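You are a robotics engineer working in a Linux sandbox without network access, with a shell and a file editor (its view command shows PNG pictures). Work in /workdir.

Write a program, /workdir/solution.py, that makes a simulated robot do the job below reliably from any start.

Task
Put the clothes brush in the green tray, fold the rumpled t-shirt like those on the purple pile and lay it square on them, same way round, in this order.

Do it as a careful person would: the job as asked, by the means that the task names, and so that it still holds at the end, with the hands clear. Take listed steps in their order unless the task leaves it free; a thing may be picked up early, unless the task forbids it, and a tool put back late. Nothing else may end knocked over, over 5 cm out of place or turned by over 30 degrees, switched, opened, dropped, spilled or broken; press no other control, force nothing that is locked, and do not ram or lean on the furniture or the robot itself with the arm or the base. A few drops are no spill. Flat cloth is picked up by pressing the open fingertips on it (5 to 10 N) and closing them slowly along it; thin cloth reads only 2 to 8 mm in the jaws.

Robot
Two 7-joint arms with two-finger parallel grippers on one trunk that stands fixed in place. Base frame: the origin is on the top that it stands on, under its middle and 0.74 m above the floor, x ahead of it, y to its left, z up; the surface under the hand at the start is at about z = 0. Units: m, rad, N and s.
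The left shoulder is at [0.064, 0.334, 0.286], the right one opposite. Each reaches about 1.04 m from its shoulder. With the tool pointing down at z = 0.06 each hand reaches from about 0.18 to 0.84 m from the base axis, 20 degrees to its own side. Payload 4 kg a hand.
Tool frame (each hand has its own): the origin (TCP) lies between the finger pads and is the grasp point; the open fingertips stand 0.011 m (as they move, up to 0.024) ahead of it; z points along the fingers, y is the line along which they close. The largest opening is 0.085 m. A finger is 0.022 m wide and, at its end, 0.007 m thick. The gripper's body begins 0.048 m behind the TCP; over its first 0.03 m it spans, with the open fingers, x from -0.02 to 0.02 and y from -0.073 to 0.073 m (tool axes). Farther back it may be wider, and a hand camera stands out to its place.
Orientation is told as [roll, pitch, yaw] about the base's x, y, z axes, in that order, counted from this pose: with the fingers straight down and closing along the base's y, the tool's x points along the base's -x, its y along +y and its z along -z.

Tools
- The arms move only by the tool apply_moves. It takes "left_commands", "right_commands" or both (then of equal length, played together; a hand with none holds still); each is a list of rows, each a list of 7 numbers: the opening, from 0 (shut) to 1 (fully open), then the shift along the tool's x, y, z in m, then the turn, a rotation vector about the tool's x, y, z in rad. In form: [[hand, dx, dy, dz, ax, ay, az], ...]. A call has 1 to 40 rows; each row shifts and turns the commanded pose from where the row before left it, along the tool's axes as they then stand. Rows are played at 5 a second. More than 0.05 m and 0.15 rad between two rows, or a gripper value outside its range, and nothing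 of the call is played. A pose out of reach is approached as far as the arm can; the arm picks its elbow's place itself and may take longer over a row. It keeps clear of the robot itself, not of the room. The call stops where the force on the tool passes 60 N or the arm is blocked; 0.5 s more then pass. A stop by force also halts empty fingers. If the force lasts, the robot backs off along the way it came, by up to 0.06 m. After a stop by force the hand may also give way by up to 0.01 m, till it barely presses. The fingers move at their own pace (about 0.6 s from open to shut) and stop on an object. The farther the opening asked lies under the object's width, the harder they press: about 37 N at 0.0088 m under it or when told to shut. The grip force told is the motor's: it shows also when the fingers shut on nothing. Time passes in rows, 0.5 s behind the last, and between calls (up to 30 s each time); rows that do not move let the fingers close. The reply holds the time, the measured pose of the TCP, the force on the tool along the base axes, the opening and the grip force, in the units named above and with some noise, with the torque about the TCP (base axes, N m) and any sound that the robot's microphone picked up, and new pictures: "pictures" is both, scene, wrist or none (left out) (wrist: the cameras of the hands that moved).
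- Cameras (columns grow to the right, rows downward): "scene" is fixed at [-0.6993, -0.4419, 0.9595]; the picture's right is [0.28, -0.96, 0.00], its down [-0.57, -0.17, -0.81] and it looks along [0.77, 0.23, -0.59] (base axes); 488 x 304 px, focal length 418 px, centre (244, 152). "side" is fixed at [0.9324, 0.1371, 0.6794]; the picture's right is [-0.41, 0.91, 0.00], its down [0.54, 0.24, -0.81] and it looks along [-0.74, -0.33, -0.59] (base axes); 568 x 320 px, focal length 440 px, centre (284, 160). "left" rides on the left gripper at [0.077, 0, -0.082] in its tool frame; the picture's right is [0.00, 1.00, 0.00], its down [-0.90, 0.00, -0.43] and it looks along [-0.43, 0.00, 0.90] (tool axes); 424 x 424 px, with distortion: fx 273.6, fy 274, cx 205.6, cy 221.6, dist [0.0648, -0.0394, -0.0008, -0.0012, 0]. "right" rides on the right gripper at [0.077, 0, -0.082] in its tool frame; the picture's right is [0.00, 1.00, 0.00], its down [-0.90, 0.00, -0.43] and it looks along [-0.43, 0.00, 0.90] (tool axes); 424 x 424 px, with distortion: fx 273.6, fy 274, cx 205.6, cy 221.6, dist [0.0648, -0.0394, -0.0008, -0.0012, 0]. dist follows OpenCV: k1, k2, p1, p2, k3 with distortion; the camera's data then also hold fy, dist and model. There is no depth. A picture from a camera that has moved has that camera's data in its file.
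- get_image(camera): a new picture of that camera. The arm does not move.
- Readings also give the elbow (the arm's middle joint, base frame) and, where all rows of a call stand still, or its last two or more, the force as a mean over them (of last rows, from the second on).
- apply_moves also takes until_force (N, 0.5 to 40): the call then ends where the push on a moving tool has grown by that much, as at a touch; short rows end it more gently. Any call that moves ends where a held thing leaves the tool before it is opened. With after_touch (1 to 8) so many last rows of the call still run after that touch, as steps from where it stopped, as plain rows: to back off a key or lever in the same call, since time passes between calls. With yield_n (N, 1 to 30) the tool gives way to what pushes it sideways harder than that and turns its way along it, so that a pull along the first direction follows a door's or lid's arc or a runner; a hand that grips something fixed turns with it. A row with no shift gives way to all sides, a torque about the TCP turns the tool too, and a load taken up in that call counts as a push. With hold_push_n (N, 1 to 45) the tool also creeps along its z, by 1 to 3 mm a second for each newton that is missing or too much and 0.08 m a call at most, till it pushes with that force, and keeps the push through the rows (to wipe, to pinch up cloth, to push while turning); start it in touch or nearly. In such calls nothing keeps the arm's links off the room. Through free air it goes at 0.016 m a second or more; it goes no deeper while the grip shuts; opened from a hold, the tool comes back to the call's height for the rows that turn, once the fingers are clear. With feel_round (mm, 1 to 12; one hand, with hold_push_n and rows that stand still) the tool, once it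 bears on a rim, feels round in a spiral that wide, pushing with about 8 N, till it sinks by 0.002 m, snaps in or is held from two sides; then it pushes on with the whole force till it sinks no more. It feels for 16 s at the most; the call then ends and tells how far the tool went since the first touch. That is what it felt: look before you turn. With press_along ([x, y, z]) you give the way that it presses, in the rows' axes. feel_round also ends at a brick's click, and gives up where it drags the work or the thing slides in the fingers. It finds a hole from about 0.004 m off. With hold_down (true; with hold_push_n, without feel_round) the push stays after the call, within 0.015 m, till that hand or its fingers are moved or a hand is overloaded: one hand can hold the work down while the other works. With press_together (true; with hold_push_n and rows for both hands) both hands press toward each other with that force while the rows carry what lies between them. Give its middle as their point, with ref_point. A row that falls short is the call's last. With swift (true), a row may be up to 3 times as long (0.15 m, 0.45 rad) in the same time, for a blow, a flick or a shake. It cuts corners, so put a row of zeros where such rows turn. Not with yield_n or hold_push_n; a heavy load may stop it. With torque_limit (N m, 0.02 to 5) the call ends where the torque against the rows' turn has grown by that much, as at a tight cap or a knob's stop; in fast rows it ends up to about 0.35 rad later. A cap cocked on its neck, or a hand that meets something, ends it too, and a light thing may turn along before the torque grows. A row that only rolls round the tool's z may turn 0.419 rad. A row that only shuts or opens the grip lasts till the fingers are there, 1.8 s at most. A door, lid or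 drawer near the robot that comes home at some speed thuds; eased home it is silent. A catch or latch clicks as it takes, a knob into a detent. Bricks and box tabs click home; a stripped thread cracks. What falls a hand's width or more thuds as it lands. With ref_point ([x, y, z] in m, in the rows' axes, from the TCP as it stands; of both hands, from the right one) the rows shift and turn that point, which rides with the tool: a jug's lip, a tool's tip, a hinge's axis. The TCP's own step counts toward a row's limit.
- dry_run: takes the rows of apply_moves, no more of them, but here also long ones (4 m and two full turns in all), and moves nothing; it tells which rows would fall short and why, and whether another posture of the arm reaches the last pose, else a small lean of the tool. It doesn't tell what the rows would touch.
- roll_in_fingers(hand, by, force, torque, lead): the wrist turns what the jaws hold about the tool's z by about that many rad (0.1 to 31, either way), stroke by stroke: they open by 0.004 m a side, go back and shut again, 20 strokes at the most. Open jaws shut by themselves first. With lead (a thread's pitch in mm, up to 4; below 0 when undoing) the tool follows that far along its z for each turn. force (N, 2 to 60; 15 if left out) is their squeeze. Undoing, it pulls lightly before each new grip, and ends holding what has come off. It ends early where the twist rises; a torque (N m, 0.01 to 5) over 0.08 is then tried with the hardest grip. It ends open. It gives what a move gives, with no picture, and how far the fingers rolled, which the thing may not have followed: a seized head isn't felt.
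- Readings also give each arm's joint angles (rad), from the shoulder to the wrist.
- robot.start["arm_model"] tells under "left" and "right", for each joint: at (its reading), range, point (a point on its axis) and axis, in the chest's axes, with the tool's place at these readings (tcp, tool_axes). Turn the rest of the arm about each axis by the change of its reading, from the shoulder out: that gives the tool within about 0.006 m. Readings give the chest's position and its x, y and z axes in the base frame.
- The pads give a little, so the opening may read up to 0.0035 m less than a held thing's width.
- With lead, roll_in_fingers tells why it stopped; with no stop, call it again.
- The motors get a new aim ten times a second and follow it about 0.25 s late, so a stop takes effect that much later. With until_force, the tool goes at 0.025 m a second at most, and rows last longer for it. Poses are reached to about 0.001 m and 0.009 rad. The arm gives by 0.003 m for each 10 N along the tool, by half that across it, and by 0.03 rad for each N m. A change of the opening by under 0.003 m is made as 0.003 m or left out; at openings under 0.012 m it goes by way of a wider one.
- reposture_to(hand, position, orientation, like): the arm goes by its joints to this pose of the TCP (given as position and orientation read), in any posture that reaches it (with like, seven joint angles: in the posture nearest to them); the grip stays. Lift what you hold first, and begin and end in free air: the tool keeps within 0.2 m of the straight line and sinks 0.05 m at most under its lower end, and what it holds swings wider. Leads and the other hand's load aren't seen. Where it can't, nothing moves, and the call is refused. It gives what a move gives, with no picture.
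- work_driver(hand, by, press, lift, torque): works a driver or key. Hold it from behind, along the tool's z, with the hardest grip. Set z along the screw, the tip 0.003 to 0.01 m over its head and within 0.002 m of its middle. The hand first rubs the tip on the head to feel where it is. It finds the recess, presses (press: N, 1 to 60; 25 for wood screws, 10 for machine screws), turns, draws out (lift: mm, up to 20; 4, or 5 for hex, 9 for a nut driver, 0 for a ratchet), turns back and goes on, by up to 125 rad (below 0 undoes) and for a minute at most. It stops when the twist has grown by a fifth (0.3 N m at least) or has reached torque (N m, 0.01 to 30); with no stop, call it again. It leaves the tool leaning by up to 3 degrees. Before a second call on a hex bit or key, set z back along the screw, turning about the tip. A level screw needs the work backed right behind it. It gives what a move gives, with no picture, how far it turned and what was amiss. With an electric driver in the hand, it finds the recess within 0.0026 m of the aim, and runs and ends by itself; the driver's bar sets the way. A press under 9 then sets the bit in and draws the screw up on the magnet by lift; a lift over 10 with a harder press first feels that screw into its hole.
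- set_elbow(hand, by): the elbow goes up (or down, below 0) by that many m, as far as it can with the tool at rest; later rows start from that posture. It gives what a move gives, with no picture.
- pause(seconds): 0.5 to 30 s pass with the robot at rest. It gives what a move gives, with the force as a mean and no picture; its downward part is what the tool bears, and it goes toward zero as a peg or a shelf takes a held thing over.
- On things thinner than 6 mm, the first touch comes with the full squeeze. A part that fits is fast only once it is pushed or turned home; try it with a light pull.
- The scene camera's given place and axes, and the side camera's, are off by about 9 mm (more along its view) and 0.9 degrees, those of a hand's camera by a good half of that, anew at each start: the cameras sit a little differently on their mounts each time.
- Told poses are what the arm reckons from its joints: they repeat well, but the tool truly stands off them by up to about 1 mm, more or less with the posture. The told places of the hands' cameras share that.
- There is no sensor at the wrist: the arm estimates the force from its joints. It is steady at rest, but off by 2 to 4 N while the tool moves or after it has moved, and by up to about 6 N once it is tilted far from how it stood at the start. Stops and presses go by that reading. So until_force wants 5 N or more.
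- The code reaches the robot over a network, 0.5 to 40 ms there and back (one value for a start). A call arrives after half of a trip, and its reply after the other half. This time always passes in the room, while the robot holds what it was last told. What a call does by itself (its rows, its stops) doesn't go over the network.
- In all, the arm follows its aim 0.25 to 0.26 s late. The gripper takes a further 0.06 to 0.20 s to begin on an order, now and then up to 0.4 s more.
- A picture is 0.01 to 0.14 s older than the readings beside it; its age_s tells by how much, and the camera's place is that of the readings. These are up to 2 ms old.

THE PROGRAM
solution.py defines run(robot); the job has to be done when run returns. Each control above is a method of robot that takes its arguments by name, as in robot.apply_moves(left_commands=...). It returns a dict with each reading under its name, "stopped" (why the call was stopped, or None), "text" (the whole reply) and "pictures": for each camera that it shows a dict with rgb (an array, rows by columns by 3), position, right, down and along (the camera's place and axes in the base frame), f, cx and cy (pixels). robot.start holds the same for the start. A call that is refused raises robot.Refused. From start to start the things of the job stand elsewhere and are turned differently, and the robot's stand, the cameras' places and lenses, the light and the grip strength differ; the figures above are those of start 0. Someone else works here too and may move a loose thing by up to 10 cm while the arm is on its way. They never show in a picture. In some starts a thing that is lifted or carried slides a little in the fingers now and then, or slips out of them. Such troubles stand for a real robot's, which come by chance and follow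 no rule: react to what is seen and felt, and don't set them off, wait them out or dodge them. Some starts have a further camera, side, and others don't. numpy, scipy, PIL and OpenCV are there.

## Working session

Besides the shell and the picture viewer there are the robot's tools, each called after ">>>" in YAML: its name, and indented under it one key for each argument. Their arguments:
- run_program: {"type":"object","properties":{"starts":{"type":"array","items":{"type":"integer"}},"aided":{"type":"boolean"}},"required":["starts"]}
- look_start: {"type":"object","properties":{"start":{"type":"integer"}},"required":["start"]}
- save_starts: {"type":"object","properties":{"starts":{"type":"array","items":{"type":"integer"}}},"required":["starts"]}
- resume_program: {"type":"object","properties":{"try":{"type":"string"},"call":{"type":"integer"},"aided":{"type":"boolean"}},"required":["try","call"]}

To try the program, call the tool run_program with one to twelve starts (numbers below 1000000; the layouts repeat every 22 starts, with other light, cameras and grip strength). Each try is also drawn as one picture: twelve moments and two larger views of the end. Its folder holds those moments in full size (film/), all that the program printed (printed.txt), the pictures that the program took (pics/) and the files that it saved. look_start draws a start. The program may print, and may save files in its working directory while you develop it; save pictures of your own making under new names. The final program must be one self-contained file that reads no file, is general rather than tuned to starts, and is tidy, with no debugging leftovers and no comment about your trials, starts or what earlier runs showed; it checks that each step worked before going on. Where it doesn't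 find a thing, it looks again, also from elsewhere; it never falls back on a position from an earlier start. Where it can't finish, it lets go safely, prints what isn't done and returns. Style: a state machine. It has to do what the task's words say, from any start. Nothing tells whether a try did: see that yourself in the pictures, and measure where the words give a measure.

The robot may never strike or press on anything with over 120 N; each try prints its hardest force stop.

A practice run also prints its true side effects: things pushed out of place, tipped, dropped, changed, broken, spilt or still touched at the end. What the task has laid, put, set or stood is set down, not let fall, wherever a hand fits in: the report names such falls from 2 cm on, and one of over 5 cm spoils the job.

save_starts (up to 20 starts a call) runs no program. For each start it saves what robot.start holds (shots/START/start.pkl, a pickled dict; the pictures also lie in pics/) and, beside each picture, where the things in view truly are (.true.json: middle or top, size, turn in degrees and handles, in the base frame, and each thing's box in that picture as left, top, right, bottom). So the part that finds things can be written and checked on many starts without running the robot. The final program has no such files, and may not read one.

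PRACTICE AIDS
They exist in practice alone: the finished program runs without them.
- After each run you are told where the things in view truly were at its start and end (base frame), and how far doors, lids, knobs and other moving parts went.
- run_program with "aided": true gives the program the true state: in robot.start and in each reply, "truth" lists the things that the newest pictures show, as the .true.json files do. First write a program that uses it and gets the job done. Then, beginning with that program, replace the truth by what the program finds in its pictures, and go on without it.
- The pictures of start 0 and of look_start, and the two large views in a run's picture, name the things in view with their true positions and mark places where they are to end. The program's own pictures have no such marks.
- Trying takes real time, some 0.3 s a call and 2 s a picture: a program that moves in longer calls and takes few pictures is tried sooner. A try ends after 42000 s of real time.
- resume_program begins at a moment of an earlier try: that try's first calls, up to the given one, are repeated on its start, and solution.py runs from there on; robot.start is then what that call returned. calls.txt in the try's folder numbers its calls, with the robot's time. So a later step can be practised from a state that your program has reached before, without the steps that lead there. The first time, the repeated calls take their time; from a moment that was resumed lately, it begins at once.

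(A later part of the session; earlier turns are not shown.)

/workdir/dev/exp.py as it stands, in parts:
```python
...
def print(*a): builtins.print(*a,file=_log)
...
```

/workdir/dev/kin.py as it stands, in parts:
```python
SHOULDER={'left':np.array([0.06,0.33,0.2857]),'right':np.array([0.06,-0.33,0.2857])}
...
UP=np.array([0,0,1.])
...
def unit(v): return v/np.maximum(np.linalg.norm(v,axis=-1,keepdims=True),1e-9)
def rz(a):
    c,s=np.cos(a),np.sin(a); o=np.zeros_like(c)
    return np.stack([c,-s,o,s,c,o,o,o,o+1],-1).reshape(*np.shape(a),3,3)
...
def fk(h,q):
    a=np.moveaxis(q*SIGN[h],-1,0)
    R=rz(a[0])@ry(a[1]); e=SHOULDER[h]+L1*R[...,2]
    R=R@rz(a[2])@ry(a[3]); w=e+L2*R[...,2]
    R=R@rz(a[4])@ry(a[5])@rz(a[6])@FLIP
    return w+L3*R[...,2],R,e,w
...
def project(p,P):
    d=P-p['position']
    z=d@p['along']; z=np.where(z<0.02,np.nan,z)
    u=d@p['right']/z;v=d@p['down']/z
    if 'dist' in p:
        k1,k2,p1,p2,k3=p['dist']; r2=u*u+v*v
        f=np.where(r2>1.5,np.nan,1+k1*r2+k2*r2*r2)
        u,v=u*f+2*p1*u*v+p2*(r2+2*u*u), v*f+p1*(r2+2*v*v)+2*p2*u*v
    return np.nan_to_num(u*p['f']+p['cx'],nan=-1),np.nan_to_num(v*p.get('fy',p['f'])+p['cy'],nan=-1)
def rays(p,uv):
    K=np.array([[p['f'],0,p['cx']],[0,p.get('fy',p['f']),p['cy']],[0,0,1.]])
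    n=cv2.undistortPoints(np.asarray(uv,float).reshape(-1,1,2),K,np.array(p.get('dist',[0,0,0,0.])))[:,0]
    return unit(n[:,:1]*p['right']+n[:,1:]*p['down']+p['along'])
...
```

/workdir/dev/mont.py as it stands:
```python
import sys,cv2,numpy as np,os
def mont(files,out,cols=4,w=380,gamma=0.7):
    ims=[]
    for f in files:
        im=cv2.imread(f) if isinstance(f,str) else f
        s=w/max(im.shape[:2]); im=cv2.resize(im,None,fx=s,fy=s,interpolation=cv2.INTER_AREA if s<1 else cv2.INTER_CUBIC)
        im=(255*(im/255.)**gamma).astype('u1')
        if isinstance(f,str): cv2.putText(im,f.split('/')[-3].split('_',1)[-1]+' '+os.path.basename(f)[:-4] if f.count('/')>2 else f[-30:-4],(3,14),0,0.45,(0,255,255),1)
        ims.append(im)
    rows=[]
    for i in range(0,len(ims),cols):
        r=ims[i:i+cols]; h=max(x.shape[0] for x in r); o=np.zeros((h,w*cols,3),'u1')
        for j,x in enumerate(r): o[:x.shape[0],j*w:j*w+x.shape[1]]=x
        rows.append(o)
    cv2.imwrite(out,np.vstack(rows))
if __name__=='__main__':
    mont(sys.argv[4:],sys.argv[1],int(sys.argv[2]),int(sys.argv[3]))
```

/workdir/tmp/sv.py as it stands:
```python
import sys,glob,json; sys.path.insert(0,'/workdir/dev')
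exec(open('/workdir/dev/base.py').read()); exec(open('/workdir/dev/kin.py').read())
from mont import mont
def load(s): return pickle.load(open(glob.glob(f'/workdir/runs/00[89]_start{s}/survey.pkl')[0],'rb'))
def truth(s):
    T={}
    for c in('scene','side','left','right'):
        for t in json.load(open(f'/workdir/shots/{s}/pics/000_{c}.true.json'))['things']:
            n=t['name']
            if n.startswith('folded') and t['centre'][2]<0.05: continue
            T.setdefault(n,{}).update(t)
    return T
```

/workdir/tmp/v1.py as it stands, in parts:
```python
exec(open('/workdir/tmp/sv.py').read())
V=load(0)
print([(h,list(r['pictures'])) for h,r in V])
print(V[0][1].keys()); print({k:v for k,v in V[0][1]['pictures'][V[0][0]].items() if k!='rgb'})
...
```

View /workdir/tmp/a.png

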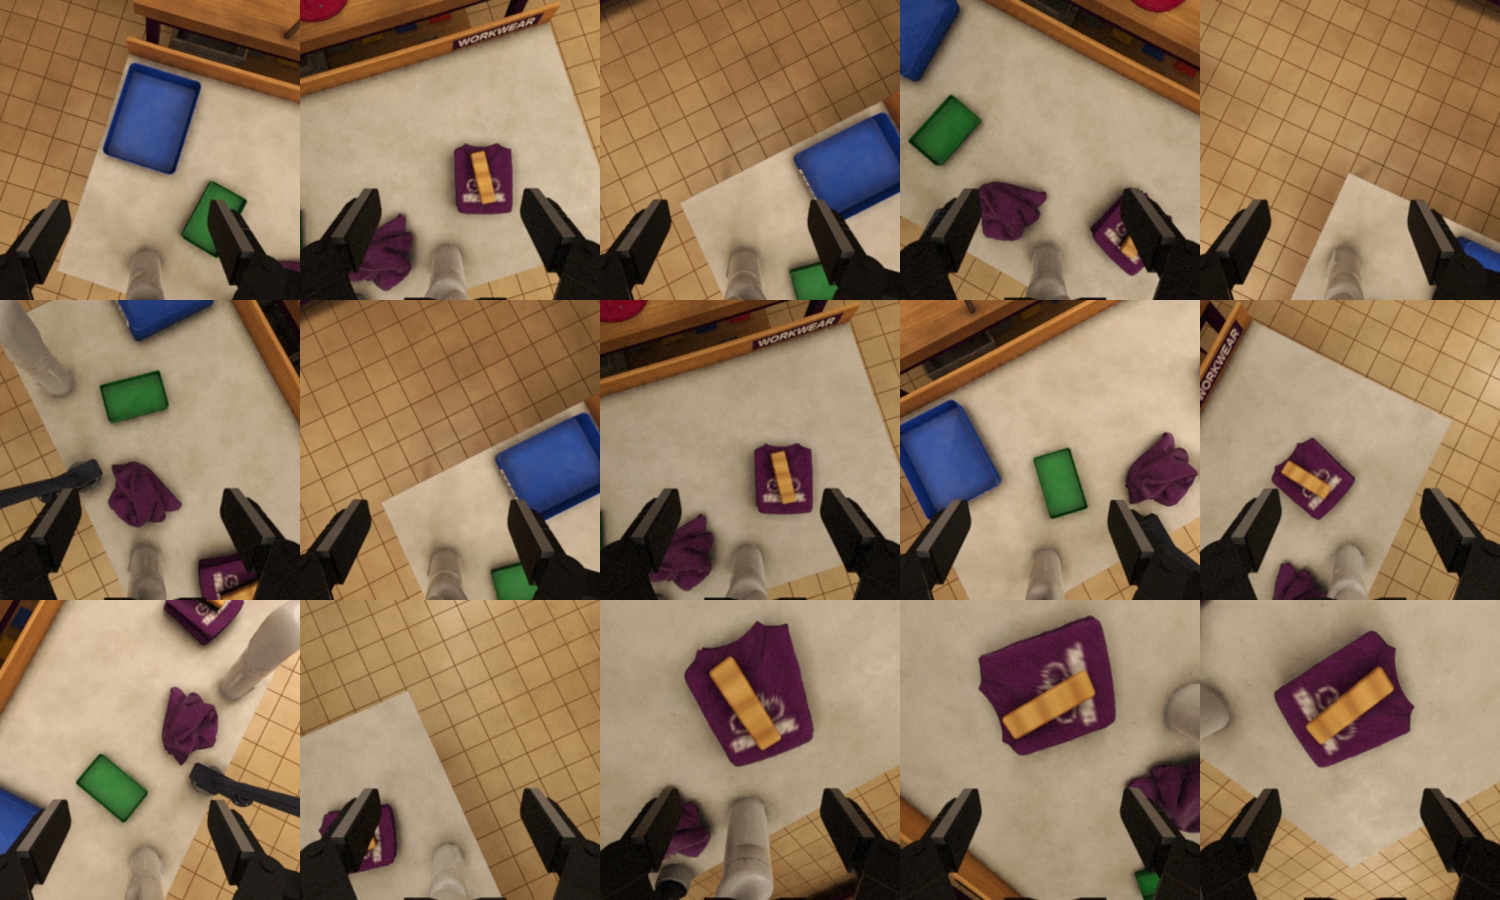

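```bash
cd /workdir && python3 dev/mont.py tmp/b.png 6 260 runs/007_start{0,10,16,18,20,22,32,38,40,42,44,54}/o_03.png && cat runs/007_start0/log.txt | head -70 && ls runs/007_start0 runs/007_start0/pics
```

```text
mode 0
   plan left [ 1.69  0.59  0.45  1.64 -0.3   0.98  0.26] cost 0.73
   plan right [ 0.16 -0.27  0.53  1.93  0.06  0.95  0.17] cost 0.85
1 left [ 0.141 -0.14   0.15 ] -> [0.1412, -0.14, 0.1497] [0.002, 0.002, 1.747] F [0.4, 1.6, 0.4] w 0.0512 None t 3.4 sim 3.4 real 2.7
1 right [ 0.39 -0.48  0.38] -> [0.3898, -0.4797, 0.3804] [-0.002, 0.501, 2.946] F [-0.2, 0.0, 0.3] w 0.0851 None t 3.4 sim 3.4 real 2.7
   got  left [ 1.7   0.58  0.48  1.66 -0.31  0.98  0.27] rows 13
   got  right [ 0.49 -0.36  0.72  1.95  0.25  0.98 -0.03] rows 13
2 left [ 0.141 -0.14   0.05 ] -> [0.1421, -0.1399, 0.0502] [0.002, 0.0, 1.745] F [0.5, 0.1, -0.2] w 0.0512 None t 4.6 sim 1.2 real 18.0
3 left [ 0.141 -0.14   0.05 ] -> [0.1414, -0.1396, 0.0506] [0.0, 0.002, 1.742] F [0.6, 0.7, -1.5] w 0.0067 None t 10.1 sim 5.5 real 196.5
4 left [ 0.53 -0.25  0.42] -> [0.5301, -0.2492, 0.4192] [-0.279, 0.464, 1.672] F [-1.0, 0.0, -0.3] w 0.0067 None t 12.7 sim 2.6 real 66.4
5 left [0.53 0.12 0.05] -> [0.5302, 0.1211, 0.0505] [0.0, 0.004, 1.743] F [-0.4, -0.6, 0.6] w 0.0067 None t 15.2 sim 2.5 real 62.7
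6 left [0.53 0.12 0.05] -> [0.5304, 0.1205, 0.0504] [0.0, 0.002, 1.74] F [1.0, 0.7, 0.4] w 0.0336 None t 16.3 sim 1.1 real 32.2
7 left [0.53 0.12 0.17] -> [0.5296, 0.1209, 0.17] [-0.002, 0.002, 1.742] F [-0.4, -0.6, -1.3] w 0.0336 None t 17.2 sim 0.9 real 20.0
   plan left [ 1.16  0.57  0.33  0.45  0.35  1.7  -0.79] cost 0.85
   plan right [ 0.16 -0.27  0.53  1.93  0.06  0.95  0.17] cost 0.07
8 left [ 0.492 -0.1    0.568] -> [0.4914, -0.0997, 0.5683] [0.002, 0.677, -3.138] F [0.1, -1.2, -0.8] w 0.0848 None t 19.8 sim 2.6 real 12.6
8 right [ 0.39 -0.48  0.38] -> [0.39, -0.4797, 0.3795] [-0.002, 0.499, 2.943] F [-1.0, -0.5, 0.4] w 0.0851 None t 19.8 sim 2.6 real 12.6
   got  left [ 1.34  0.63  1.13  0.47 -0.27  1.7  -0.62] rows 10
   got  right [ 0.49 -0.36  0.72  1.95  0.25  0.97 -0.04] rows 10
snap left real 0.7 {'centre': [0.537, 0.041, 0.02], 'own_corners': [[0.57, -0.133, 0.002], [0.563, -0.107, 0.002], [0.499, -0.008, 0.001], [0.589, -0.024, 0.001]], 'lies_open': 0.26, 'neck': [0.501, 0.117, 0.002]}
look 1 area 0.0342
   plan left [ 0.16 -0.27  0.53  1.93  0.06  0.95  0.17] cost 0.65
   plan right [ 0.42  0.72 -0.    1.43  0.    0.99  1.24] cost 0.44
9 left [0.39 0.48 0.38] -> [0.3898, 0.4805, 0.3797] [0.002, 0.503, -2.937] F [-0.9, -0.8, 0.3] w 0.0848 None t 23.2 sim 3.4 real 2.8
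9 right [ 0.554 -0.107  0.12 ] -> [0.555, -0.108, 0.1203] [0.002, 0.0, -1.476] F [0.0, 0.6, 0.4] w 0.0432 None t 23.2 sim 3.4 real 2.8
   got  left [ 0.74 -0.46  0.81  1.96  0.44  1.03 -0.24] rows 9
   got  right [ 0.53  0.72  0.19  1.43 -0.15  1.    1.36] rows 9
10 right [ 0.554 -0.107  0.026] -> [0.5543, -0.1071, 0.0268] [0.003, 0.0, -1.476] F [-1.3, -0.7, 2.3] w 0.0432 None t 25.1 sim 1.9 real 26.7
11 right [ 0.554 -0.107  0.026] -> [0.5546, -0.107, 0.0258] [0.007, 0.002, -1.477] F [-1.6, -1.0, 6.0] w 0.0435 None t 26.5 sim 1.4 real 30.9
12 right [ 0.554 -0.107  0.026] -> [0.5556, -0.1065, 0.0284] [0.007, 0.005, -1.478] F [0.8, 1.2, 6.9] w 0.0045 None t 28.6 sim 2.1 real 52.9
13 right [0.53 0.15 0.66] -> [0.5333, 0.1528, 0.6535] [0.89, 0.583, -1.192] F [-1.4, 0.6, -0.3] w 0.0045 None t 31.9 sim 3.3 real 73.1
14 right [ 0.53 -0.45  0.04] -> [0.5298, -0.4492, 0.0386] [0.01, 0.012, -1.476] F [-1.0, 1.2, 0.8] w 0.0045 None t 35.4 sim 3.5 real 72.0
15 right [ 0.53 -0.45  0.04] -> [0.5295, -0.449, 0.0397] [0.011, 0.011, -1.479] F [-0.7, 0.3, 0.2] w 0.0346 None t 37.3 sim 1.9 real 15.7
16 right [ 0.53 -0.45  0.16] -> [0.5289, -0.4488, 0.1605] [0.014, 0.011, -1.478] F [0.2, 0.2, -0.7] w 0.0346 None t 38.2 sim 0.9 real 3.2
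   plan left [ 0.16 -0.27  0.53  1.93  0.06  0.95  0.17] cost 0.13
   plan right [ 0.77  0.08 -0.    1.16  0.46  1.4  -0.73] cost 1.01
17 left [0.39 0.48 0.38] -> [0.3905, 0.4798, 0.3806] [-0.007, 0.503, -2.951] F [-1.4, -0.5, 0.5] w 0.0848 None t 41.8 sim 3.6 real 2.8
17 right [ 0.492 -0.1    0.568] -> [0.49, -0.1, 0.5682] [-0.007, 0.682, 3.133] F [-0.6, -0.5, -0.1] w 0.0851 None t 41.8 sim 3.6 real 2.8
   got  left [ 0.74 -0.46  0.8   1.95  0.44  1.03 -0.24] rows 13
   got  right [ 1.24  0.07  0.53  1.18  0.4   1.38 -0.7 ] rows 13
snap right real 0.8 {'centre': [0.524, -0.234, 0.016], 'own_corners': [[0.543, -0.475, 0.002], [0.536, -0.431, 0.002], [0.521, -0.153, 0.001], [0.613, -0.173, 0.001]], 'lies_open': 0.35, 'neck': [0.496, -0.035, 0.013]}
look 2 area 0.0391
   plan left [ 0.72  0.81 -0.    1.25  0.    1.08  0.56] cost 0.37
   plan right [-0.    0.67  0.41  1.6  -0.31  0.94 -1.05] cost 0.40
18 left [ 0.497 -0.054  0.12 ] -> [0.497, -0.0525, 0.1211] [0.0, -0.002, 1.859] F [-0.7, -0.4, -2.0] w 0.0422 None t 44.6 sim 2.8 real 2.3
18 right [ 0.54  -0.458  0.12 ] -> [0.5381, -0.4572, 0.1204] [-0.002, -0.002, 1.566] F [0.9, 0.5, 1.0] w 0.0429 None t 44.6 sim 2.8 real 2.3
   got  left [ 0.86  0.81  0.29  1.26 -0.23  1.1   0.73] rows 7
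   got  right [ 0.19  0.72  0.74  1.63 -0.56  1.01 -0.84] rows 7
19 left [ 0.497 -0.054  0.026] -> [0.4947, -0.0547, 0.0259] [0.0, -0.004, 1.859] F [0.6, 0.9, -1.3] w 0.0422 None t 46.5 sim 1.9 real 23.0
19 right [ 0.54  -0.458  0.026] -> [0.5386, -0.4567, 0.0263] [-0.003, -0.002, 1.566] F [-0.8, 0.7, 0.0] w 0.0429 None t 46.5 sim 1.9 real 23.0
20 left [ 0.497 -0.054  0.026] -> [0.4955, -0.0553, 0.0242] [0.002, 0.002, 1.857] F [-1.4, 0.9, 7.7] w 0.0429 None t 47.8 sim 1.3 real 21.4
21 right [ 0.54  -0.458  0.026] -> [0.5387, -0.4565, 0.0226] [-0.002, -0.002, 1.564] F [-1.9, 0.9, 7.6] w 0.0432 None t 49.2 sim 1.4 real 23.5
22 left [ 0.497 -0.054  0.026] -> [0.4958, -0.0562, 0.0263] [0.0, 0.005, 1.859] F [-1.4, -1.8, 6.4] w 0.0038 None t 51.1 sim 1.9 real 44.1
23 right [ 0.54  -0.458  0.026] -> [0.538, -0.4573, 0.0248] [-0.002, 0.002, 1.569] F [-2.2, 0.0, 6.3] w 0.0035 None t 54.0 sim 2.9 real 70.7
24 left [0.5   0.103 0.45 ] -> [0.5009, 0.1021, 0.4438] [-0.455, 0.4, 1.763] F [-0.9, -0.2, 1.1] w 0.0038 None t 56.9 sim 2.9 real 74.0
24 right [ 0.5   -0.303  0.45 ] -> [0.5012, -0.3044, 0.4466] [-0.602, -0.039, 1.58] F [-0.2, 0.4, -0.4] w 0.0032 None t 56.9 sim 2.9 real 74.0
snap side real 2.1 {'centre': [0.516, -0.066, 0.348], 'own_corners': [[0.514, -0.316, 0.427], [0.521, -0.226, 0.18], [0.501, 0.085, 0.269], [0.559, -0.02, 0.255]], 'lies_open': 0.21, 'neck': [0.5, 0.116, 0.436]}
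snap scene real 1.2 {'centre': [0.516, -0.066, 0.348], 'own_corners': [[0.514, -0.316, 0.427], [0.521, -0.226, 0.18], [0.501, 0.085, 0.269], [0.559, -0.021, 0.255]], 'lies_open': 0.21, 'neck': [0.5, 0.116, 0.436]}
25 left [0.5   0.118 0.45 ] -> [0.4998, 0.1179, 0.4512] [-0.455, 0.4, 1.763] F [-0.5, -0.9, 0.1] w 0.0038 None t 58.4 sim 1.5 real 33.1
25 right [ 0.5   -0.318  0.45 ] -> [0.5008, -0.3192, 0.4471] [-0.602, -0.039, 1.58] F [0.0, 0.8, 0.4] w 0.0032 None t 58.4 sim 1.5 real 33.1
snap side real 1.4 {'centre': [0.515, -0.062, 0.364], 'own_corners': [[0.513, -0.331, 0.427], [0.522, -0.216, 0.187], [0.502, 0.097, 0.275], [0.55, -0.03, 0.277]], 'lies_open': 0.18, 'neck': [0.498, 0.131, 0.443]}
26 left [0.5   0.133 0.45 ] -> [0.4995, 0.1323, 0.4516] [-0.456, 0.401, 1.763] F [-2.0, -1.9, 0.9] w 0.0038 None t 59.2 sim 0.8 real 15.8
26 right [ 0.5   -0.333  0.45 ] -> [0.5009, -0.3333, 0.4479] [-0.602, -0.04, 1.581] F [-1.0, 3.9, 0.8] w 0.0032 None t 59.2 sim 0.8 real 15.8
snap side real 1.1 {'centre': [0.516, -0.06, 0.375], 'own_corners': [[0.513, -0.345, 0.428], [0.514, -0.21, 0.196], [0.499, 0.107, 0.276], [0.545, -0.041, 0.298]], 'lies_open': 0.16, 'neck': [0.498, 0.146, 0.443]}
27 left [0.68  0.133 0.04 ] -> [0.6767, 0.1318, 0.0444] [-0.014, 0.01, 1.861] F [-9.7, 1.3, 5.1] w 0.0038 None t 62.9 sim 3.7 real 89.2
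27 right [ 0.68  -0.333  0.04 ] -> [0.676, -0.3313, 0.0413] [-0.021, -0.004, 1.564] F [-13.8, 3.2, 9.5] w 0.0032 None t 62.9 sim 3.7 real 89.2
28 left [0.677 0.132 0.044] -> [0.6656, 0.1271, 0.042] [-0.021, 0.014, 1.857] F [-22.6, -2.2, 2.1] w 0.0317 None t 65.0 sim 2.1 real 49.1
28 right [ 0.676 -0.331  0.041] -> [0.6646, -0.3308, 0.0362] [-0.03, -0.003, 1.566] F [-23.1, 2.1, 2.1] w 0.032 None t 65.0 sim 2.1 real 49.1
29 left [0.666 0.127 0.162] -> [0.6828, 0.1339, 0.1606] [-0.004, 0.002, 1.859] F [-0.3, -1.2, -2.3] w 0.0339 None t 66.0 sim 1.0 real 16.3
29 right [ 0.665 -0.331  0.156] -> [0.6841, -0.3338, 0.1565] [-0.002, -0.002, 1.562] F [-0.5, 1.1, -0.4] w 0.0346 None t 66.0 sim 1.0 real 16.3
runs/007_start0:
calls.txt
film
film.png
log.txt
o_01.png
o_02.png
o_03.png
o_04.png
pics
printed.txt
solution.py

runs/007_start0/pics:
000_left.json
000_left.png
000_right.json
000_right.png
000_scene.json
000_scene.png
000_side.json
000_side.png
011_left.json
011_left.png
025_right.json
025_right.png
035_side.json
035_side.png
036_scene.json
036_scene.png
038_side.json
038_side.png
040_side.json
040_side.png
047_left.json
047_left.png
059_side.json
059_side.png
060_scene.json
060_scene.png
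062_side.json
062_side.png
064_side.json
064_side.png
066_side.json
066_side.png
068_side.json
068_side.png
070_side.json
070_side.png
077_left.json
077_left.png
```

View /workdir/tmp/b.png

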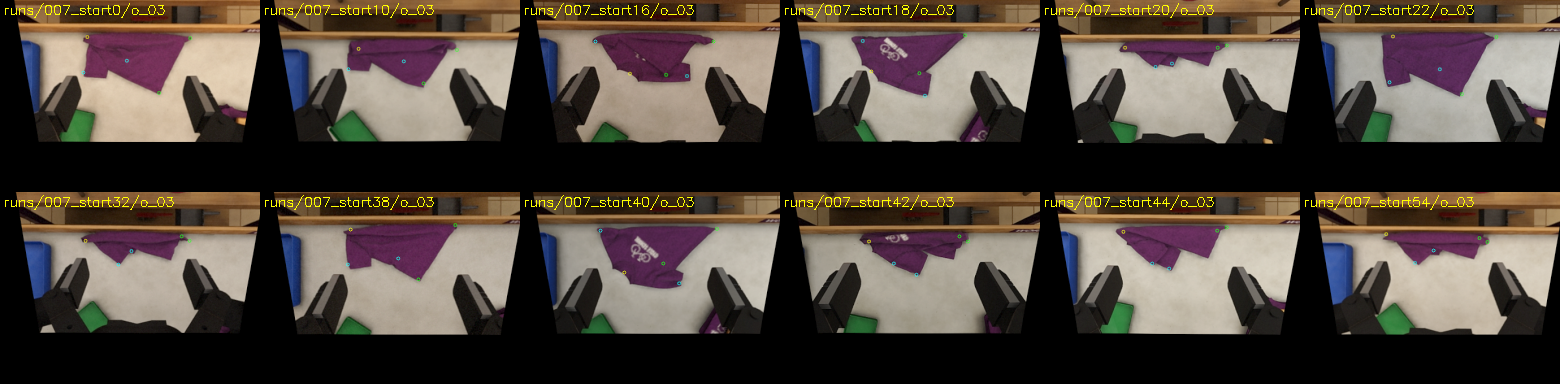

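```bash
cd /workdir && mkdir -p dev/src && cat > tmp/map0.py <<'E'
exec(open('/workdir/tmp/sv.py').read())
from scipy import ndimage as ndi
CELL=0.005
MX=np.arange(1.0,-0.4,-CELL); MY=np.arange(0.95,-0.95,-CELL)
G=np.stack([*np.meshgrid(MX,MY,indexing='ij'),np.zeros((len(MX),len(MY)))],-1)
def toolpose(p):
    y=p['right']; x=-0.902*p['down']-0.431*p['along']; z=np.cross(x,y); R=np.stack([x,y,z],1)
    return p['position']-R@[0.077,0,-0.082],R
FING=np.ones((424,424),'u1')
cv2.fillPoly(FING,[np.array([(0,300),(60,262),(110,262),(110,330),(75,424),(0,424)]),np.array([(423,300),(350,255),(298,255),(298,330),(335,424),(423,424)])],0); FING[412:]=0
out=[]
for s in [0,10,1,19,2,7,3,4,5,9,14,21]:
    V=load(s); acc=np.zeros(G.shape); W=np.zeros(G.shape[:2]); vote=W.copy()
    for i,(h,r) in enumerate(V[:12]):
        if i in(4,11): continue
        p=r['pictures'][h]; u,v=project(p,G); u=u.astype('f4'); v=v.astype('f4')
        f=cv2.GaussianBlur(p['rgb'].astype('f4'),(0,0),1.2)+4
        c=np.stack([np.log(f[...,0]/f[...,2]),np.log(f[...,1]**2/f[...,0]/f[...,2])],-1); val=f.mean(-1)
        ok=(FING>0)&(val>0.6*np.percentile(val,90))
        c0=np.percentile(c[...,0][ok&(c[...,0]>-0.25)],8)
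        ref=np.median(c[ok&(abs(c[...,0]-c0)<0.08)],0); vr=np.median(val[ok&(abs(c[...,0]-c0)<0.08)])
        t=(abs(c[...,0]-ref[0])<0.17)&(abs(c[...,1]-ref[1])<0.15)&(val>0.45*vr)
        w=cv2.remap(FING,u,v,cv2.INTER_NEAREST)*1.
        acc+=w[...,None]*cv2.remap(p['rgb'],u,v,cv2.INTER_LINEAR); W+=w; vote+=w*cv2.remap(t.astype('u1'),u,v,cv2.INTER_NEAREST)
        if s in(0,3): print(s,i,np.round(ref,2),vr)
    im=(acc/np.maximum(W,1)[...,None]).astype('u1')[:,:,::-1].copy()
    free=(vote>0.5*W).astype('u1')
    cs,_=cv2.findContours(free,cv2.RETR_LIST,cv2.CHAIN_APPROX_NONE); cv2.drawContours(im,cs,-1,(255,255,0),1)
    for h in H:
        c=(int((MY[0]-SHOULDER[h][1])/CELL),int((MX[0]-SHOULDER[h][0])/CELL))
        for r in(0.23,0.72): cv2.circle(im,c,int(r/CELL),(0,0,255),1)
    cv2.putText(im,str(s),(5,20),0,0.7,(255,255,255),2); out.append(im)
mont(out,'/workdir/tmp/a.png',4,380,0.9)
E
python3 tmp/map0.py
```

```text
0 0 [0.37 0.07] 161.23999
0 1 [0.35 0.08] 159.58403
0 2 [0.38 0.07] 155.2881
0 3 [0.36 0.08] 147.88971
0 5 [0.37 0.09] 143.95099
0 6 [0.38 0.07] 157.702
0 7 [0.35 0.08] 140.26736
0 8 [0.36 0.06] 168.71606
0 9 [0.35 0.08] 148.18303
0 10 [0.36 0.06] 174.21802
3 0 [0.32 0.11] 165.55933
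3 1 [0.35 0.1 ] 162.67415
3 2 [0.32 0.11] 156.10367
3 3 [0.35 0.1 ] 147.18918
3 5 [0.34 0.09] 153.97351
3 6 [0.32 0.11] 157.2792
3 7 [0.36 0.1 ] 161.58032
3 8 [0.33 0.11] 159.87244
3 9 [0.35 0.1 ] 163.75201
3 10 [0.34 0.12] 148.32559
```

View /workdir/tmp/a.png

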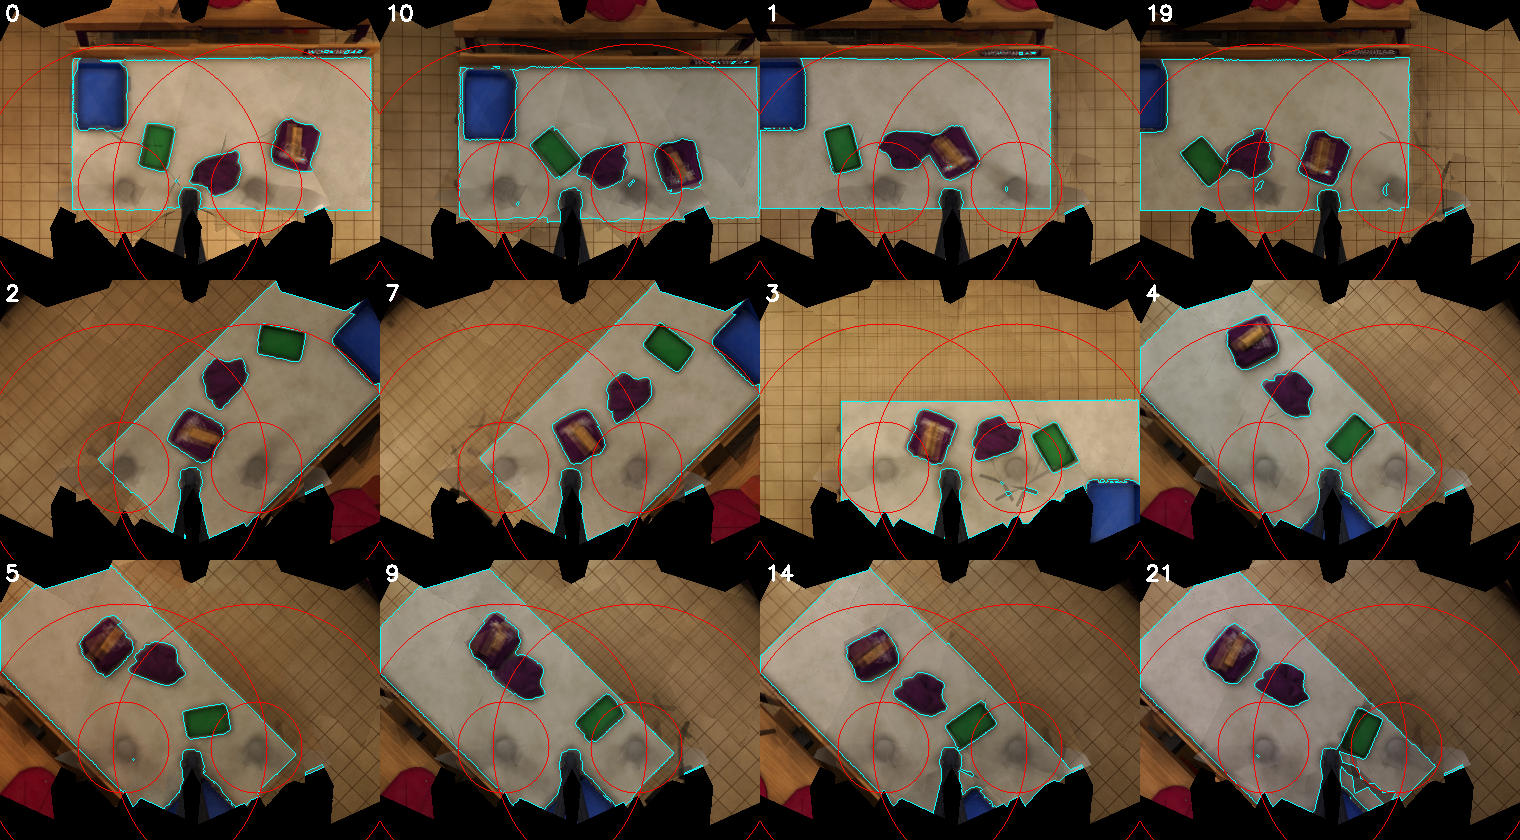

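```bash
cd /workdir && cat > tmp/map1.py <<'E'
exec(open('/workdir/tmp/map0.py').read().split('out=[]')[0])
maps={}
for s in range(22):
    V=load(s); acc=np.zeros(G.shape); W=np.zeros(G.shape[:2]); vote=W.copy()
    for i,(h,r) in enumerate(V[:12]):
        p=r['pictures'][h]; u,v=project(p,G); u=u.astype('f4'); v=v.astype('f4')
        f=cv2.GaussianBlur(p['rgb'].astype('f4'),(0,0),1.2)+4
        c=np.stack([np.log(f[...,0]/f[...,2]),np.log(f[...,1]**2/f[...,0]/f[...,2])],-1); val=f.mean(-1)
        ok=(FING>0)&(val>0.6*np.percentile(val,90))
        c0=np.percentile(c[...,0][ok&(c[...,0]>-0.25)],8)
        ref=np.median(c[ok&(abs(c[...,0]-c0)<0.08)],0); vr=np.median(val[ok&(abs(c[...,0]-c0)<0.08)])
        t=(abs(c[...,0]-ref[0])<0.17)&(abs(c[...,1]-ref[1])<0.15)&(val>0.45*vr)
        w=cv2.remap(FING,u,v,cv2.INTER_NEAREST)*1.
        acc+=w[...,None]*cv2.remap(p['rgb'],u,v,cv2.INTER_LINEAR); W+=w; vote+=w*cv2.remap(t.astype('u1'),u,v,cv2.INTER_NEAREST)
    im=(acc/np.maximum(W,1)[...,None]).astype('u1')[:,:,::-1].copy()
    free=vote>0.5*W; T=truth(s)
    free|=np.linalg.norm(G[...,:2]-T['small t-shirt']['centre'][:2],axis=-1)<0.17
    free=ndi.binary_closing(free,iterations=2)
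    for n,size in(('folded school t-shirt',(0.205,0.245)),('green tray',(0.13,0.21))):
        t=T[n]; c=np.array(t.get('centre',t.get('top')))[:2]; a=np.radians(t['yaw']); d=G[...,:2]-c
        free&=~((abs(d@[np.cos(a),np.sin(a)])<size[0]/2)&(abs(d@[-np.sin(a),np.cos(a)])<size[1]/2))
    for c in[(0.06,0.33),(0.06,-0.33),(0,0)]: free&=np.linalg.norm(G[...,:2]-c,axis=-1)>0.055
    maps[s]=(im,free)
pickle.dump(maps,open('/workdir/tmp/maps.pkl','wb'))
E
python3 tmp/map1.py
cat > tmp/map2.py <<'E'
exec(open('/workdir/tmp/map0.py').read().split('out=[]')[0])
maps=pickle.load(open('/workdir/tmp/maps.pkl','rb'))
half=np.array([(0.145,0),(0.145,0.25),(0.22,0.23),(0.255,0.31),(0.052,0.415)]); P=np.vstack([half,half[::-1]*[-1,1]])-[0,0.21]
Q=np.vstack([a+np.linspace(0,1,8,endpoint=False)[:,None]*(b-a) for a,b in zip(P,np.roll(P,-1,0))]+[P*0.5,P*0.25,P*0.75])
def cell(p): return np.clip(np.round((MX[0]-p[...,0])/CELL).astype(int),0,len(MX)-1),np.clip(np.round((MY[0]-p[...,1])/CELL).astype(int),0,len(MY)-1)
out=[]
for s in range(22):
    im,free=maps[s]; D=(ndi.distance_transform_edt(free)-ndi.distance_transform_edt(~free))*CELL
    C=G[::3,::3,:2][D[::3,::3]>0.1]; res=[]
    for th in np.radians(np.arange(0,360,7.5)):
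        R=rz(th)[:2,:2]; cl=D[cell(C[:,None]+Q@R.T)].min(1)
        K=C[:,None]+P[[0,9,3,6]]@R.T
        r={h:np.linalg.norm(K-SHOULDER[h][:2],axis=-1) for h in H}; ok={h:(r[h]>0.2)&(r[h]<0.82) for h in H}
        one=(ok['left']|ok['right']).all(1)
        pair=lambda i,j:(ok['left'][:,i]&ok['right'][:,j])|(ok['left'][:,j]&ok['right'][:,i])
        two=one&pair(0,1)&pair(0,2)&pair(1,3)
        for k,m in enumerate((one&pair(0,1),two)):
            i=np.argmax(np.where(m,cl,-1)); res.append((k,cl[i] if m[i] else -1,C[i],R))
    txt=''
    for k,col in((0,(0,255,255)),(1,(255,255,0))):
        _,cl,c,R=max([r for r in res if r[0]==k],key=lambda r:r[1]); i,j=cell(c+P@R.T); cv2.polylines(im,[np.c_[j,i].astype('i4')],True,col,1); txt+=' %.3f'%cl
    for h in H: cv2.circle(im,cell(SHOULDER[h])[::-1],11,(0,0,255),1)
    cv2.putText(im,str(s)+txt,(45,20),0,0.6,(255,255,255),2); out.append(im[:240,40:340])
mont(out,'/workdir/tmp/a.png',6,260,0.9)
E
python3 tmp/map2.py
```

```text
(no output)
```

View /workdir/tmp/a.png

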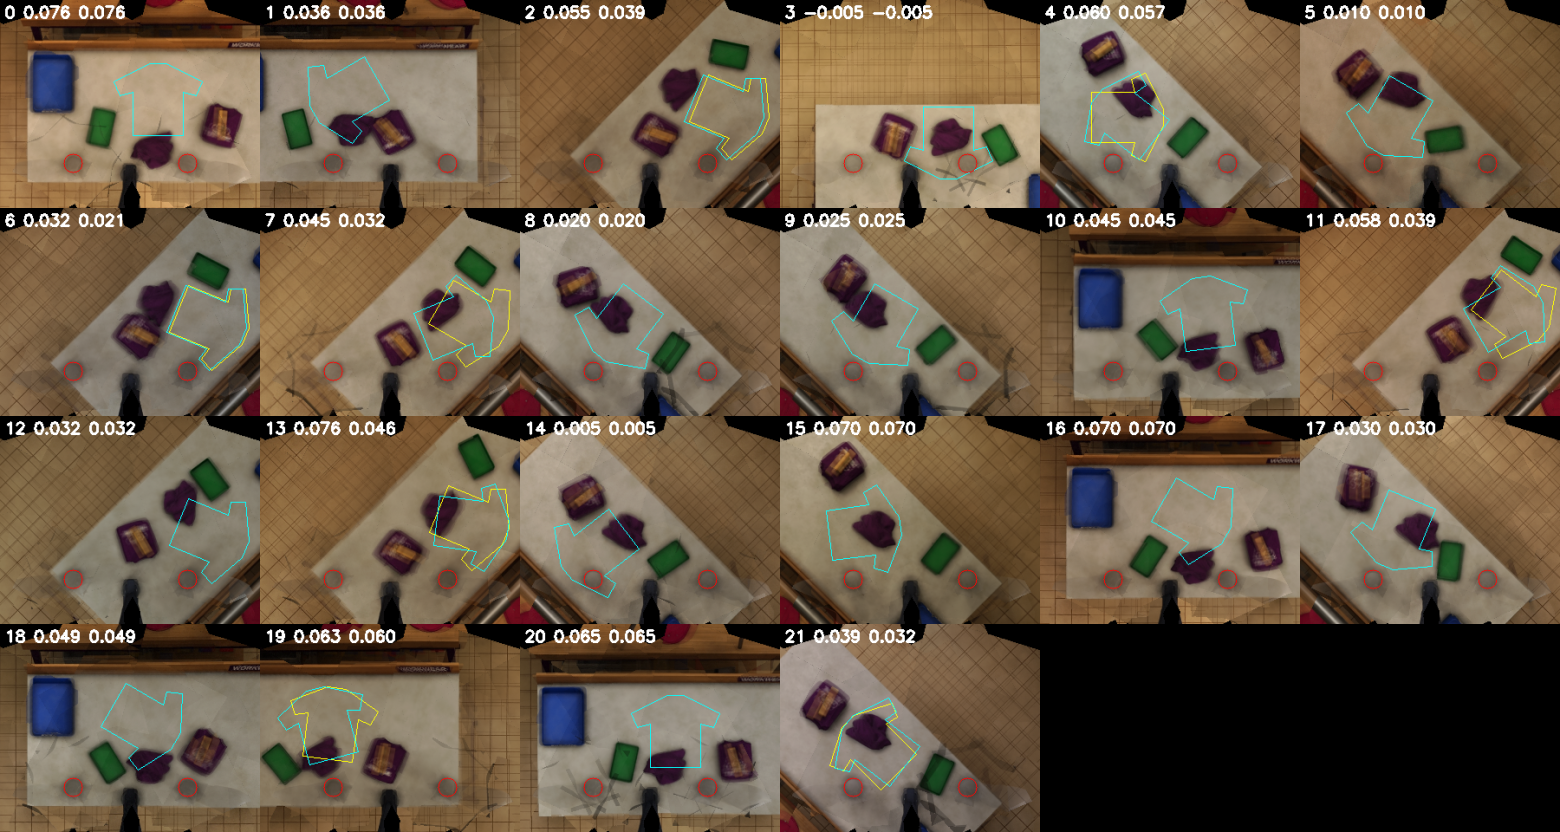

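```bash
cd /workdir && cat > tmp/elb.py <<'E'
exec(open('/workdir/tmp/sv.py').read())
import re
rows=[]
for f in glob.glob('/workdir/runs/00[789]*/log.txt'):
    for l in open(f):
        m=re.match(r'\s+got\s+(left|right) \[(.*?)\]',l)
        if m:
            h=m[1]; q=np.array(m[2].split(),float); p,R,e,w=fk(h,q); S=SHOULDER[h]; u=unit(w-S); side=unit(np.cross(UP,u)); up=np.cross(u,side)
            sw=np.arctan2((e-S)@side,(e-S)@up); az=np.arctan2(u[1],u[0]); sg=1 if h=='left' else -1
            off=(e-S)@side
            rows.append((sg*az,np.linalg.norm((w-S)[:2]),w[2],p[2],sg*sw,sg*off,q[2]))
rows=np.array(rows); print(len(rows))
for lo,hi in((0,0.2),(0.2,0.45),(0.45,1)):
  for a0 in np.arange(-1.6,2.1,0.4):
    m=(rows[:,3]>lo)&(rows[:,3]<=hi)&(rows[:,0]>a0)&(rows[:,0]<=a0+0.4)
    if m.sum(): print('z',lo,'az %.1f n %d r %.2f swivel %.2f+-%.2f  off %.3f+-%.3f'%(a0+0.2,m.sum(),rows[m,1].mean(),rows[m,4].mean(),rows[m,4].std(),rows[m,5].mean(),rows[m,5].std()))
# camera errors from the green tray
E=[]
for s in range(22):
    T=truth(s); c=np.array(T['green tray']['top']); c[2]=0.022; o=[]
    for h,r in load(s)[:12]:
        p=r['pictures'][h]; u,v=project(p,c)
        if not(60<u<360 and 40<v<215): continue
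        f=cv2.GaussianBlur(p['rgb'].astype('f4'),(0,0),0.8); m=((f[...,1]>1.25*f[...,0])&(f[...,1]>1.25*f[...,2])).astype('u1')
        n,lab,st,ce=cv2.connectedComponentsWithStats(m); k=1+np.argmin(np.linalg.norm(ce[1:]-[u,v],axis=1)+1e3*(st[1:,4]<300))
        d=rays(p,np.argwhere(lab==k)[:,::-1]); P=p['position']+d*((0.022-p['position'][2])/d[:,2:])
        (cx,cy),(a,b),_=cv2.minAreaRect(P[:,:2].astype('f4')); e=np.array([cx,cy,0.022])-c
        o.append('%s(%.0f,%.0f)'%(h[0],1e3*e@p['right'],1e3*e@p['down'])); E.append(np.linalg.norm(e))
    print(s,*o)
print(np.percentile(E,[50,90,100]))
E
python3 tmp/elb.py
```

```text
578
z 0 az -1.4 n 12 r 0.48 swivel -0.20+-0.09  off -0.050+-0.022
z 0 az -0.6 n 38 r 0.56 swivel -0.06+-0.29  off -0.013+-0.060
z 0 az -0.2 n 9 r 0.56 swivel -0.28+-0.18  off -0.059+-0.043
z 0 az 0.2 n 12 r 0.48 swivel -0.51+-0.17  off -0.125+-0.036
z 0.2 az -1.4 n 4 r 0.44 swivel -0.02+-0.30  off -0.004+-0.071
z 0.2 az -1.0 n 23 r 0.42 swivel 0.14+-0.35  off 0.031+-0.080
z 0.2 az -0.2 n 1 r 0.51 swivel -0.21+-0.00  off -0.049+-0.000
z 0.2 az 0.2 n 26 r 0.48 swivel -0.04+-0.21  off -0.009+-0.041
z 0.2 az 0.6 n 73 r 0.22 swivel 0.40+-0.31  off 0.108+-0.083
z 0.2 az 1.0 n 7 r 0.24 swivel 0.20+-0.27  off 0.056+-0.077
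z 0.45 az -1.0 n 75 r 0.27 swivel -0.47+-0.23  off -0.069+-0.036
z 0.45 az -0.6 n 56 r 0.17 swivel -0.13+-0.21  off -0.029+-0.043
z 0.45 az 0.2 n 132 r 0.12 swivel 0.24+-0.22  off 0.057+-0.050
z 0.45 az 1.0 n 66 r 0.12 swivel 0.57+-0.25  off 0.126+-0.052
z 0.45 az 2.2 n 44 r 0.12 swivel 0.99+-0.21  off 0.197+-0.036
0 r(8,-3) r(6,-2)
1
2 r(-0,-7) r(0,-7)
3
4 l(2,1)
5 l(11,-4)
6 r(-4,-0) r(-3,-1)
7 r(3,1) r(3,1)
8 l(-1,6)
9 l(-2,-1) l(2,3)
10 r(-9,2) r(-9,-1)
11 r(-10,8) r(-9,8)
12 r(9,2) r(10,3)
13 r(-12,-10) r(-12,-10)
14 l(-0,5)
15 l(-2,1)
16 r(-2,-2)
17 l(-5,0)
18 r(7,-4)
19
20 r(-3,3)
21 l(-1,2)
[0.00615994 0.01216576 0.01546651]
```

```bash
cd /workdir
cat > tmp/col.py <<'E'
exec(open('/workdir/tmp/map0.py').read().split('out=[]')[0])
S={}
def add(k,c,val,p,P,vr,ref):
    u,v=project(p,np.asarray(P,float).reshape(-1,3)); m=(u>3)&(u<420)&(v>3)&(v<250)
    if m.sum()>len(u)*0.5:
        i,j=v[m].astype(int),u[m].astype(int); x=np.c_[c[i,j]-ref,val[i,j]/vr]; S.setdefault(k,[]).append(np.percentile(x,[10,50,90],axis=0))
refs=[]
for s in range(22):
    T=truth(s); V=load(s)
    pile=np.array(T['folded school t-shirt']['centre']); tray=np.array(T['green tray']['top']); lt=T.get('laundry tray')
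    ang={0:0,10:0,16:0,18:0,20:0,1:0,19:0,3:180,2:-135,6:-135,7:-135,11:-135,12:-135,13:-135}.get(s,135); f=np.array([np.cos(np.radians(ang)),np.sin(np.radians(ang)),0]); e=np.cross(UP,f)
    for i,(h,r) in enumerate(V):
        p=r['pictures'][h]; fl=cv2.GaussianBlur(p['rgb'].astype('f4'),(0,0),1.2)+4
        c=np.stack([np.log(fl[...,0]/fl[...,2]),np.log(fl[...,1]**2/fl[...,0]/fl[...,2])],-1); val=fl.mean(-1)
        ok=(FING>0)&(val>0.6*np.percentile(val,90))&(abs(c[...,1])<0.4)
        c0=np.percentile(c[...,0][ok&(c[...,0]>-0.25)],8); m=ok&(abs(c[...,0]-c0)<0.08); ref=np.median(c[m],0); vr=np.median(val[m]); refs.append([*ref,vr])
        g=np.random.uniform(-1,1,(200,3))*[1,1,0]
        add('heap',c,val,p,T['small t-shirt']['centre']+g*0.04+[0,0,0.02],vr,ref)
        add('brush',c,val,p,np.array(T['clothes brush']['centre'])+g*0.008+[0,0,0.017],vr,ref)
        add('tray',c,val,p,tray+g*0.03,vr,ref)
        if lt:
            L=np.array(lt.get('centre',lt.get('top')))*[1,1,0]; add('blue',c,val,p,L+g*0.05,vr,ref)
            for k in(0.3,0.6,0.9):
                add('rim',c,val,p,L+f*0.225-e*k+g[:,:1]*e*0.1+[0,0,0.04],vr,ref)
                add('floor',c,val,p,L-f*0.66-e*k+g[:,:1]*e*0.1+g[:,1:2]*f*0.03,vr,ref)
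np.set_printoptions(precision=2,suppress=True,linewidth=200)
print('ref',np.percentile(refs,[0,5,50,95,100],axis=0).T)
for k,v in S.items():
    v=np.array(v); print(k,len(v))
    for ch,n in enumerate('agv'): print('   ',n,'p10',np.percentile(v[:,0,ch],[0,5,50]),'med',np.percentile(v[:,1,ch],[0,5,50,95,100]),'p90',np.percentile(v[:,2,ch],[50,95,100]))
E
python3 tmp/col.py
```

```text
ref [[  0.14   0.15   0.25   0.42   0.68]
 [ -0.03   0.03   0.08   0.14   0.16]
 [ 80.27  99.94 125.7  154.23 174.22]]
tray 57
    a p10 [-0.61 -0.59 -0.51] med [-0.55 -0.51 -0.45 -0.39 -0.35] p90 [-0.39 -0.35 -0.3 ]
    g p10 [1.55 1.62 1.84] med [1.7  1.74 2.   2.23 2.31] p90 [2.17 2.45 2.56]
    v p10 [0.25 0.28 0.32] med [0.28 0.3  0.35 0.4  0.41] p90 [0.37 0.42 0.43]
heap 89
    a p10 [-0.1  -0.09 -0.06] med [-0.08 -0.07 -0.03  0.02  0.05] p90 [-0.01  0.04  0.08]
    g p10 [-2.08 -1.97 -1.86] med [-1.9  -1.84 -1.75 -1.58 -1.53] p90 [-1.47 -1.35 -1.24]
    v p10 [0.12 0.17 0.22] med [0.25 0.27 0.29 0.34 0.37] p90 [0.32 0.37 0.4 ]
brush 127
    a p10 [0.8  0.86 0.95] med [0.83 0.89 1.01 1.11 1.15] p90 [1.06 1.18 1.23]
    g p10 [0.14 0.18 0.24] med [0.19 0.22 0.28 0.39 0.41] p90 [0.33 0.4  0.44]
    v p10 [0.46 0.62 0.68] med [0.64 0.66 0.74 0.9  0.95] p90 [0.82 0.94 1.02]
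floor 26
    a p10 [0.45 0.45 0.49] med [0.46 0.47 0.53 0.62 0.65] p90 [0.6  0.68 0.71]
    g p10 [0.06 0.06 0.08] med [0.08 0.08 0.1  0.12 0.16] p90 [0.13 0.15 0.18]
    v p10 [0.39 0.42 0.63] med [0.44 0.48 0.72 0.84 0.85] p90 [0.75 0.88 0.88]
blue 6
    a p10 [-1.93 -1.93 -1.85] med [-1.83 -1.83 -1.75 -1.69 -1.68] p90 [-1.67 -1.62 -1.61]
    g p10 [-0.49 -0.49 -0.47] med [-0.45 -0.45 -0.43 -0.41 -0.41] p90 [-0.4  -0.37 -0.37]
    v p10 [0.38 0.38 0.39] med [0.42 0.42 0.43 0.45 0.45] p90 [0.46 0.47 0.48]
rim 9
    a p10 [0.3  0.35 0.96] med [0.35 0.41 1.01 1.24 1.25] p90 [1.06 1.3  1.3 ]
    g p10 [-0.14 -0.12  0.14] med [-0.09 -0.05  0.17  0.22  0.24] p90 [0.19 0.29 0.3 ]
    v p10 [0.12 0.14 0.23] med [0.15 0.16 0.28 0.68 0.68] p90 [0.34 0.69 0.69]
```

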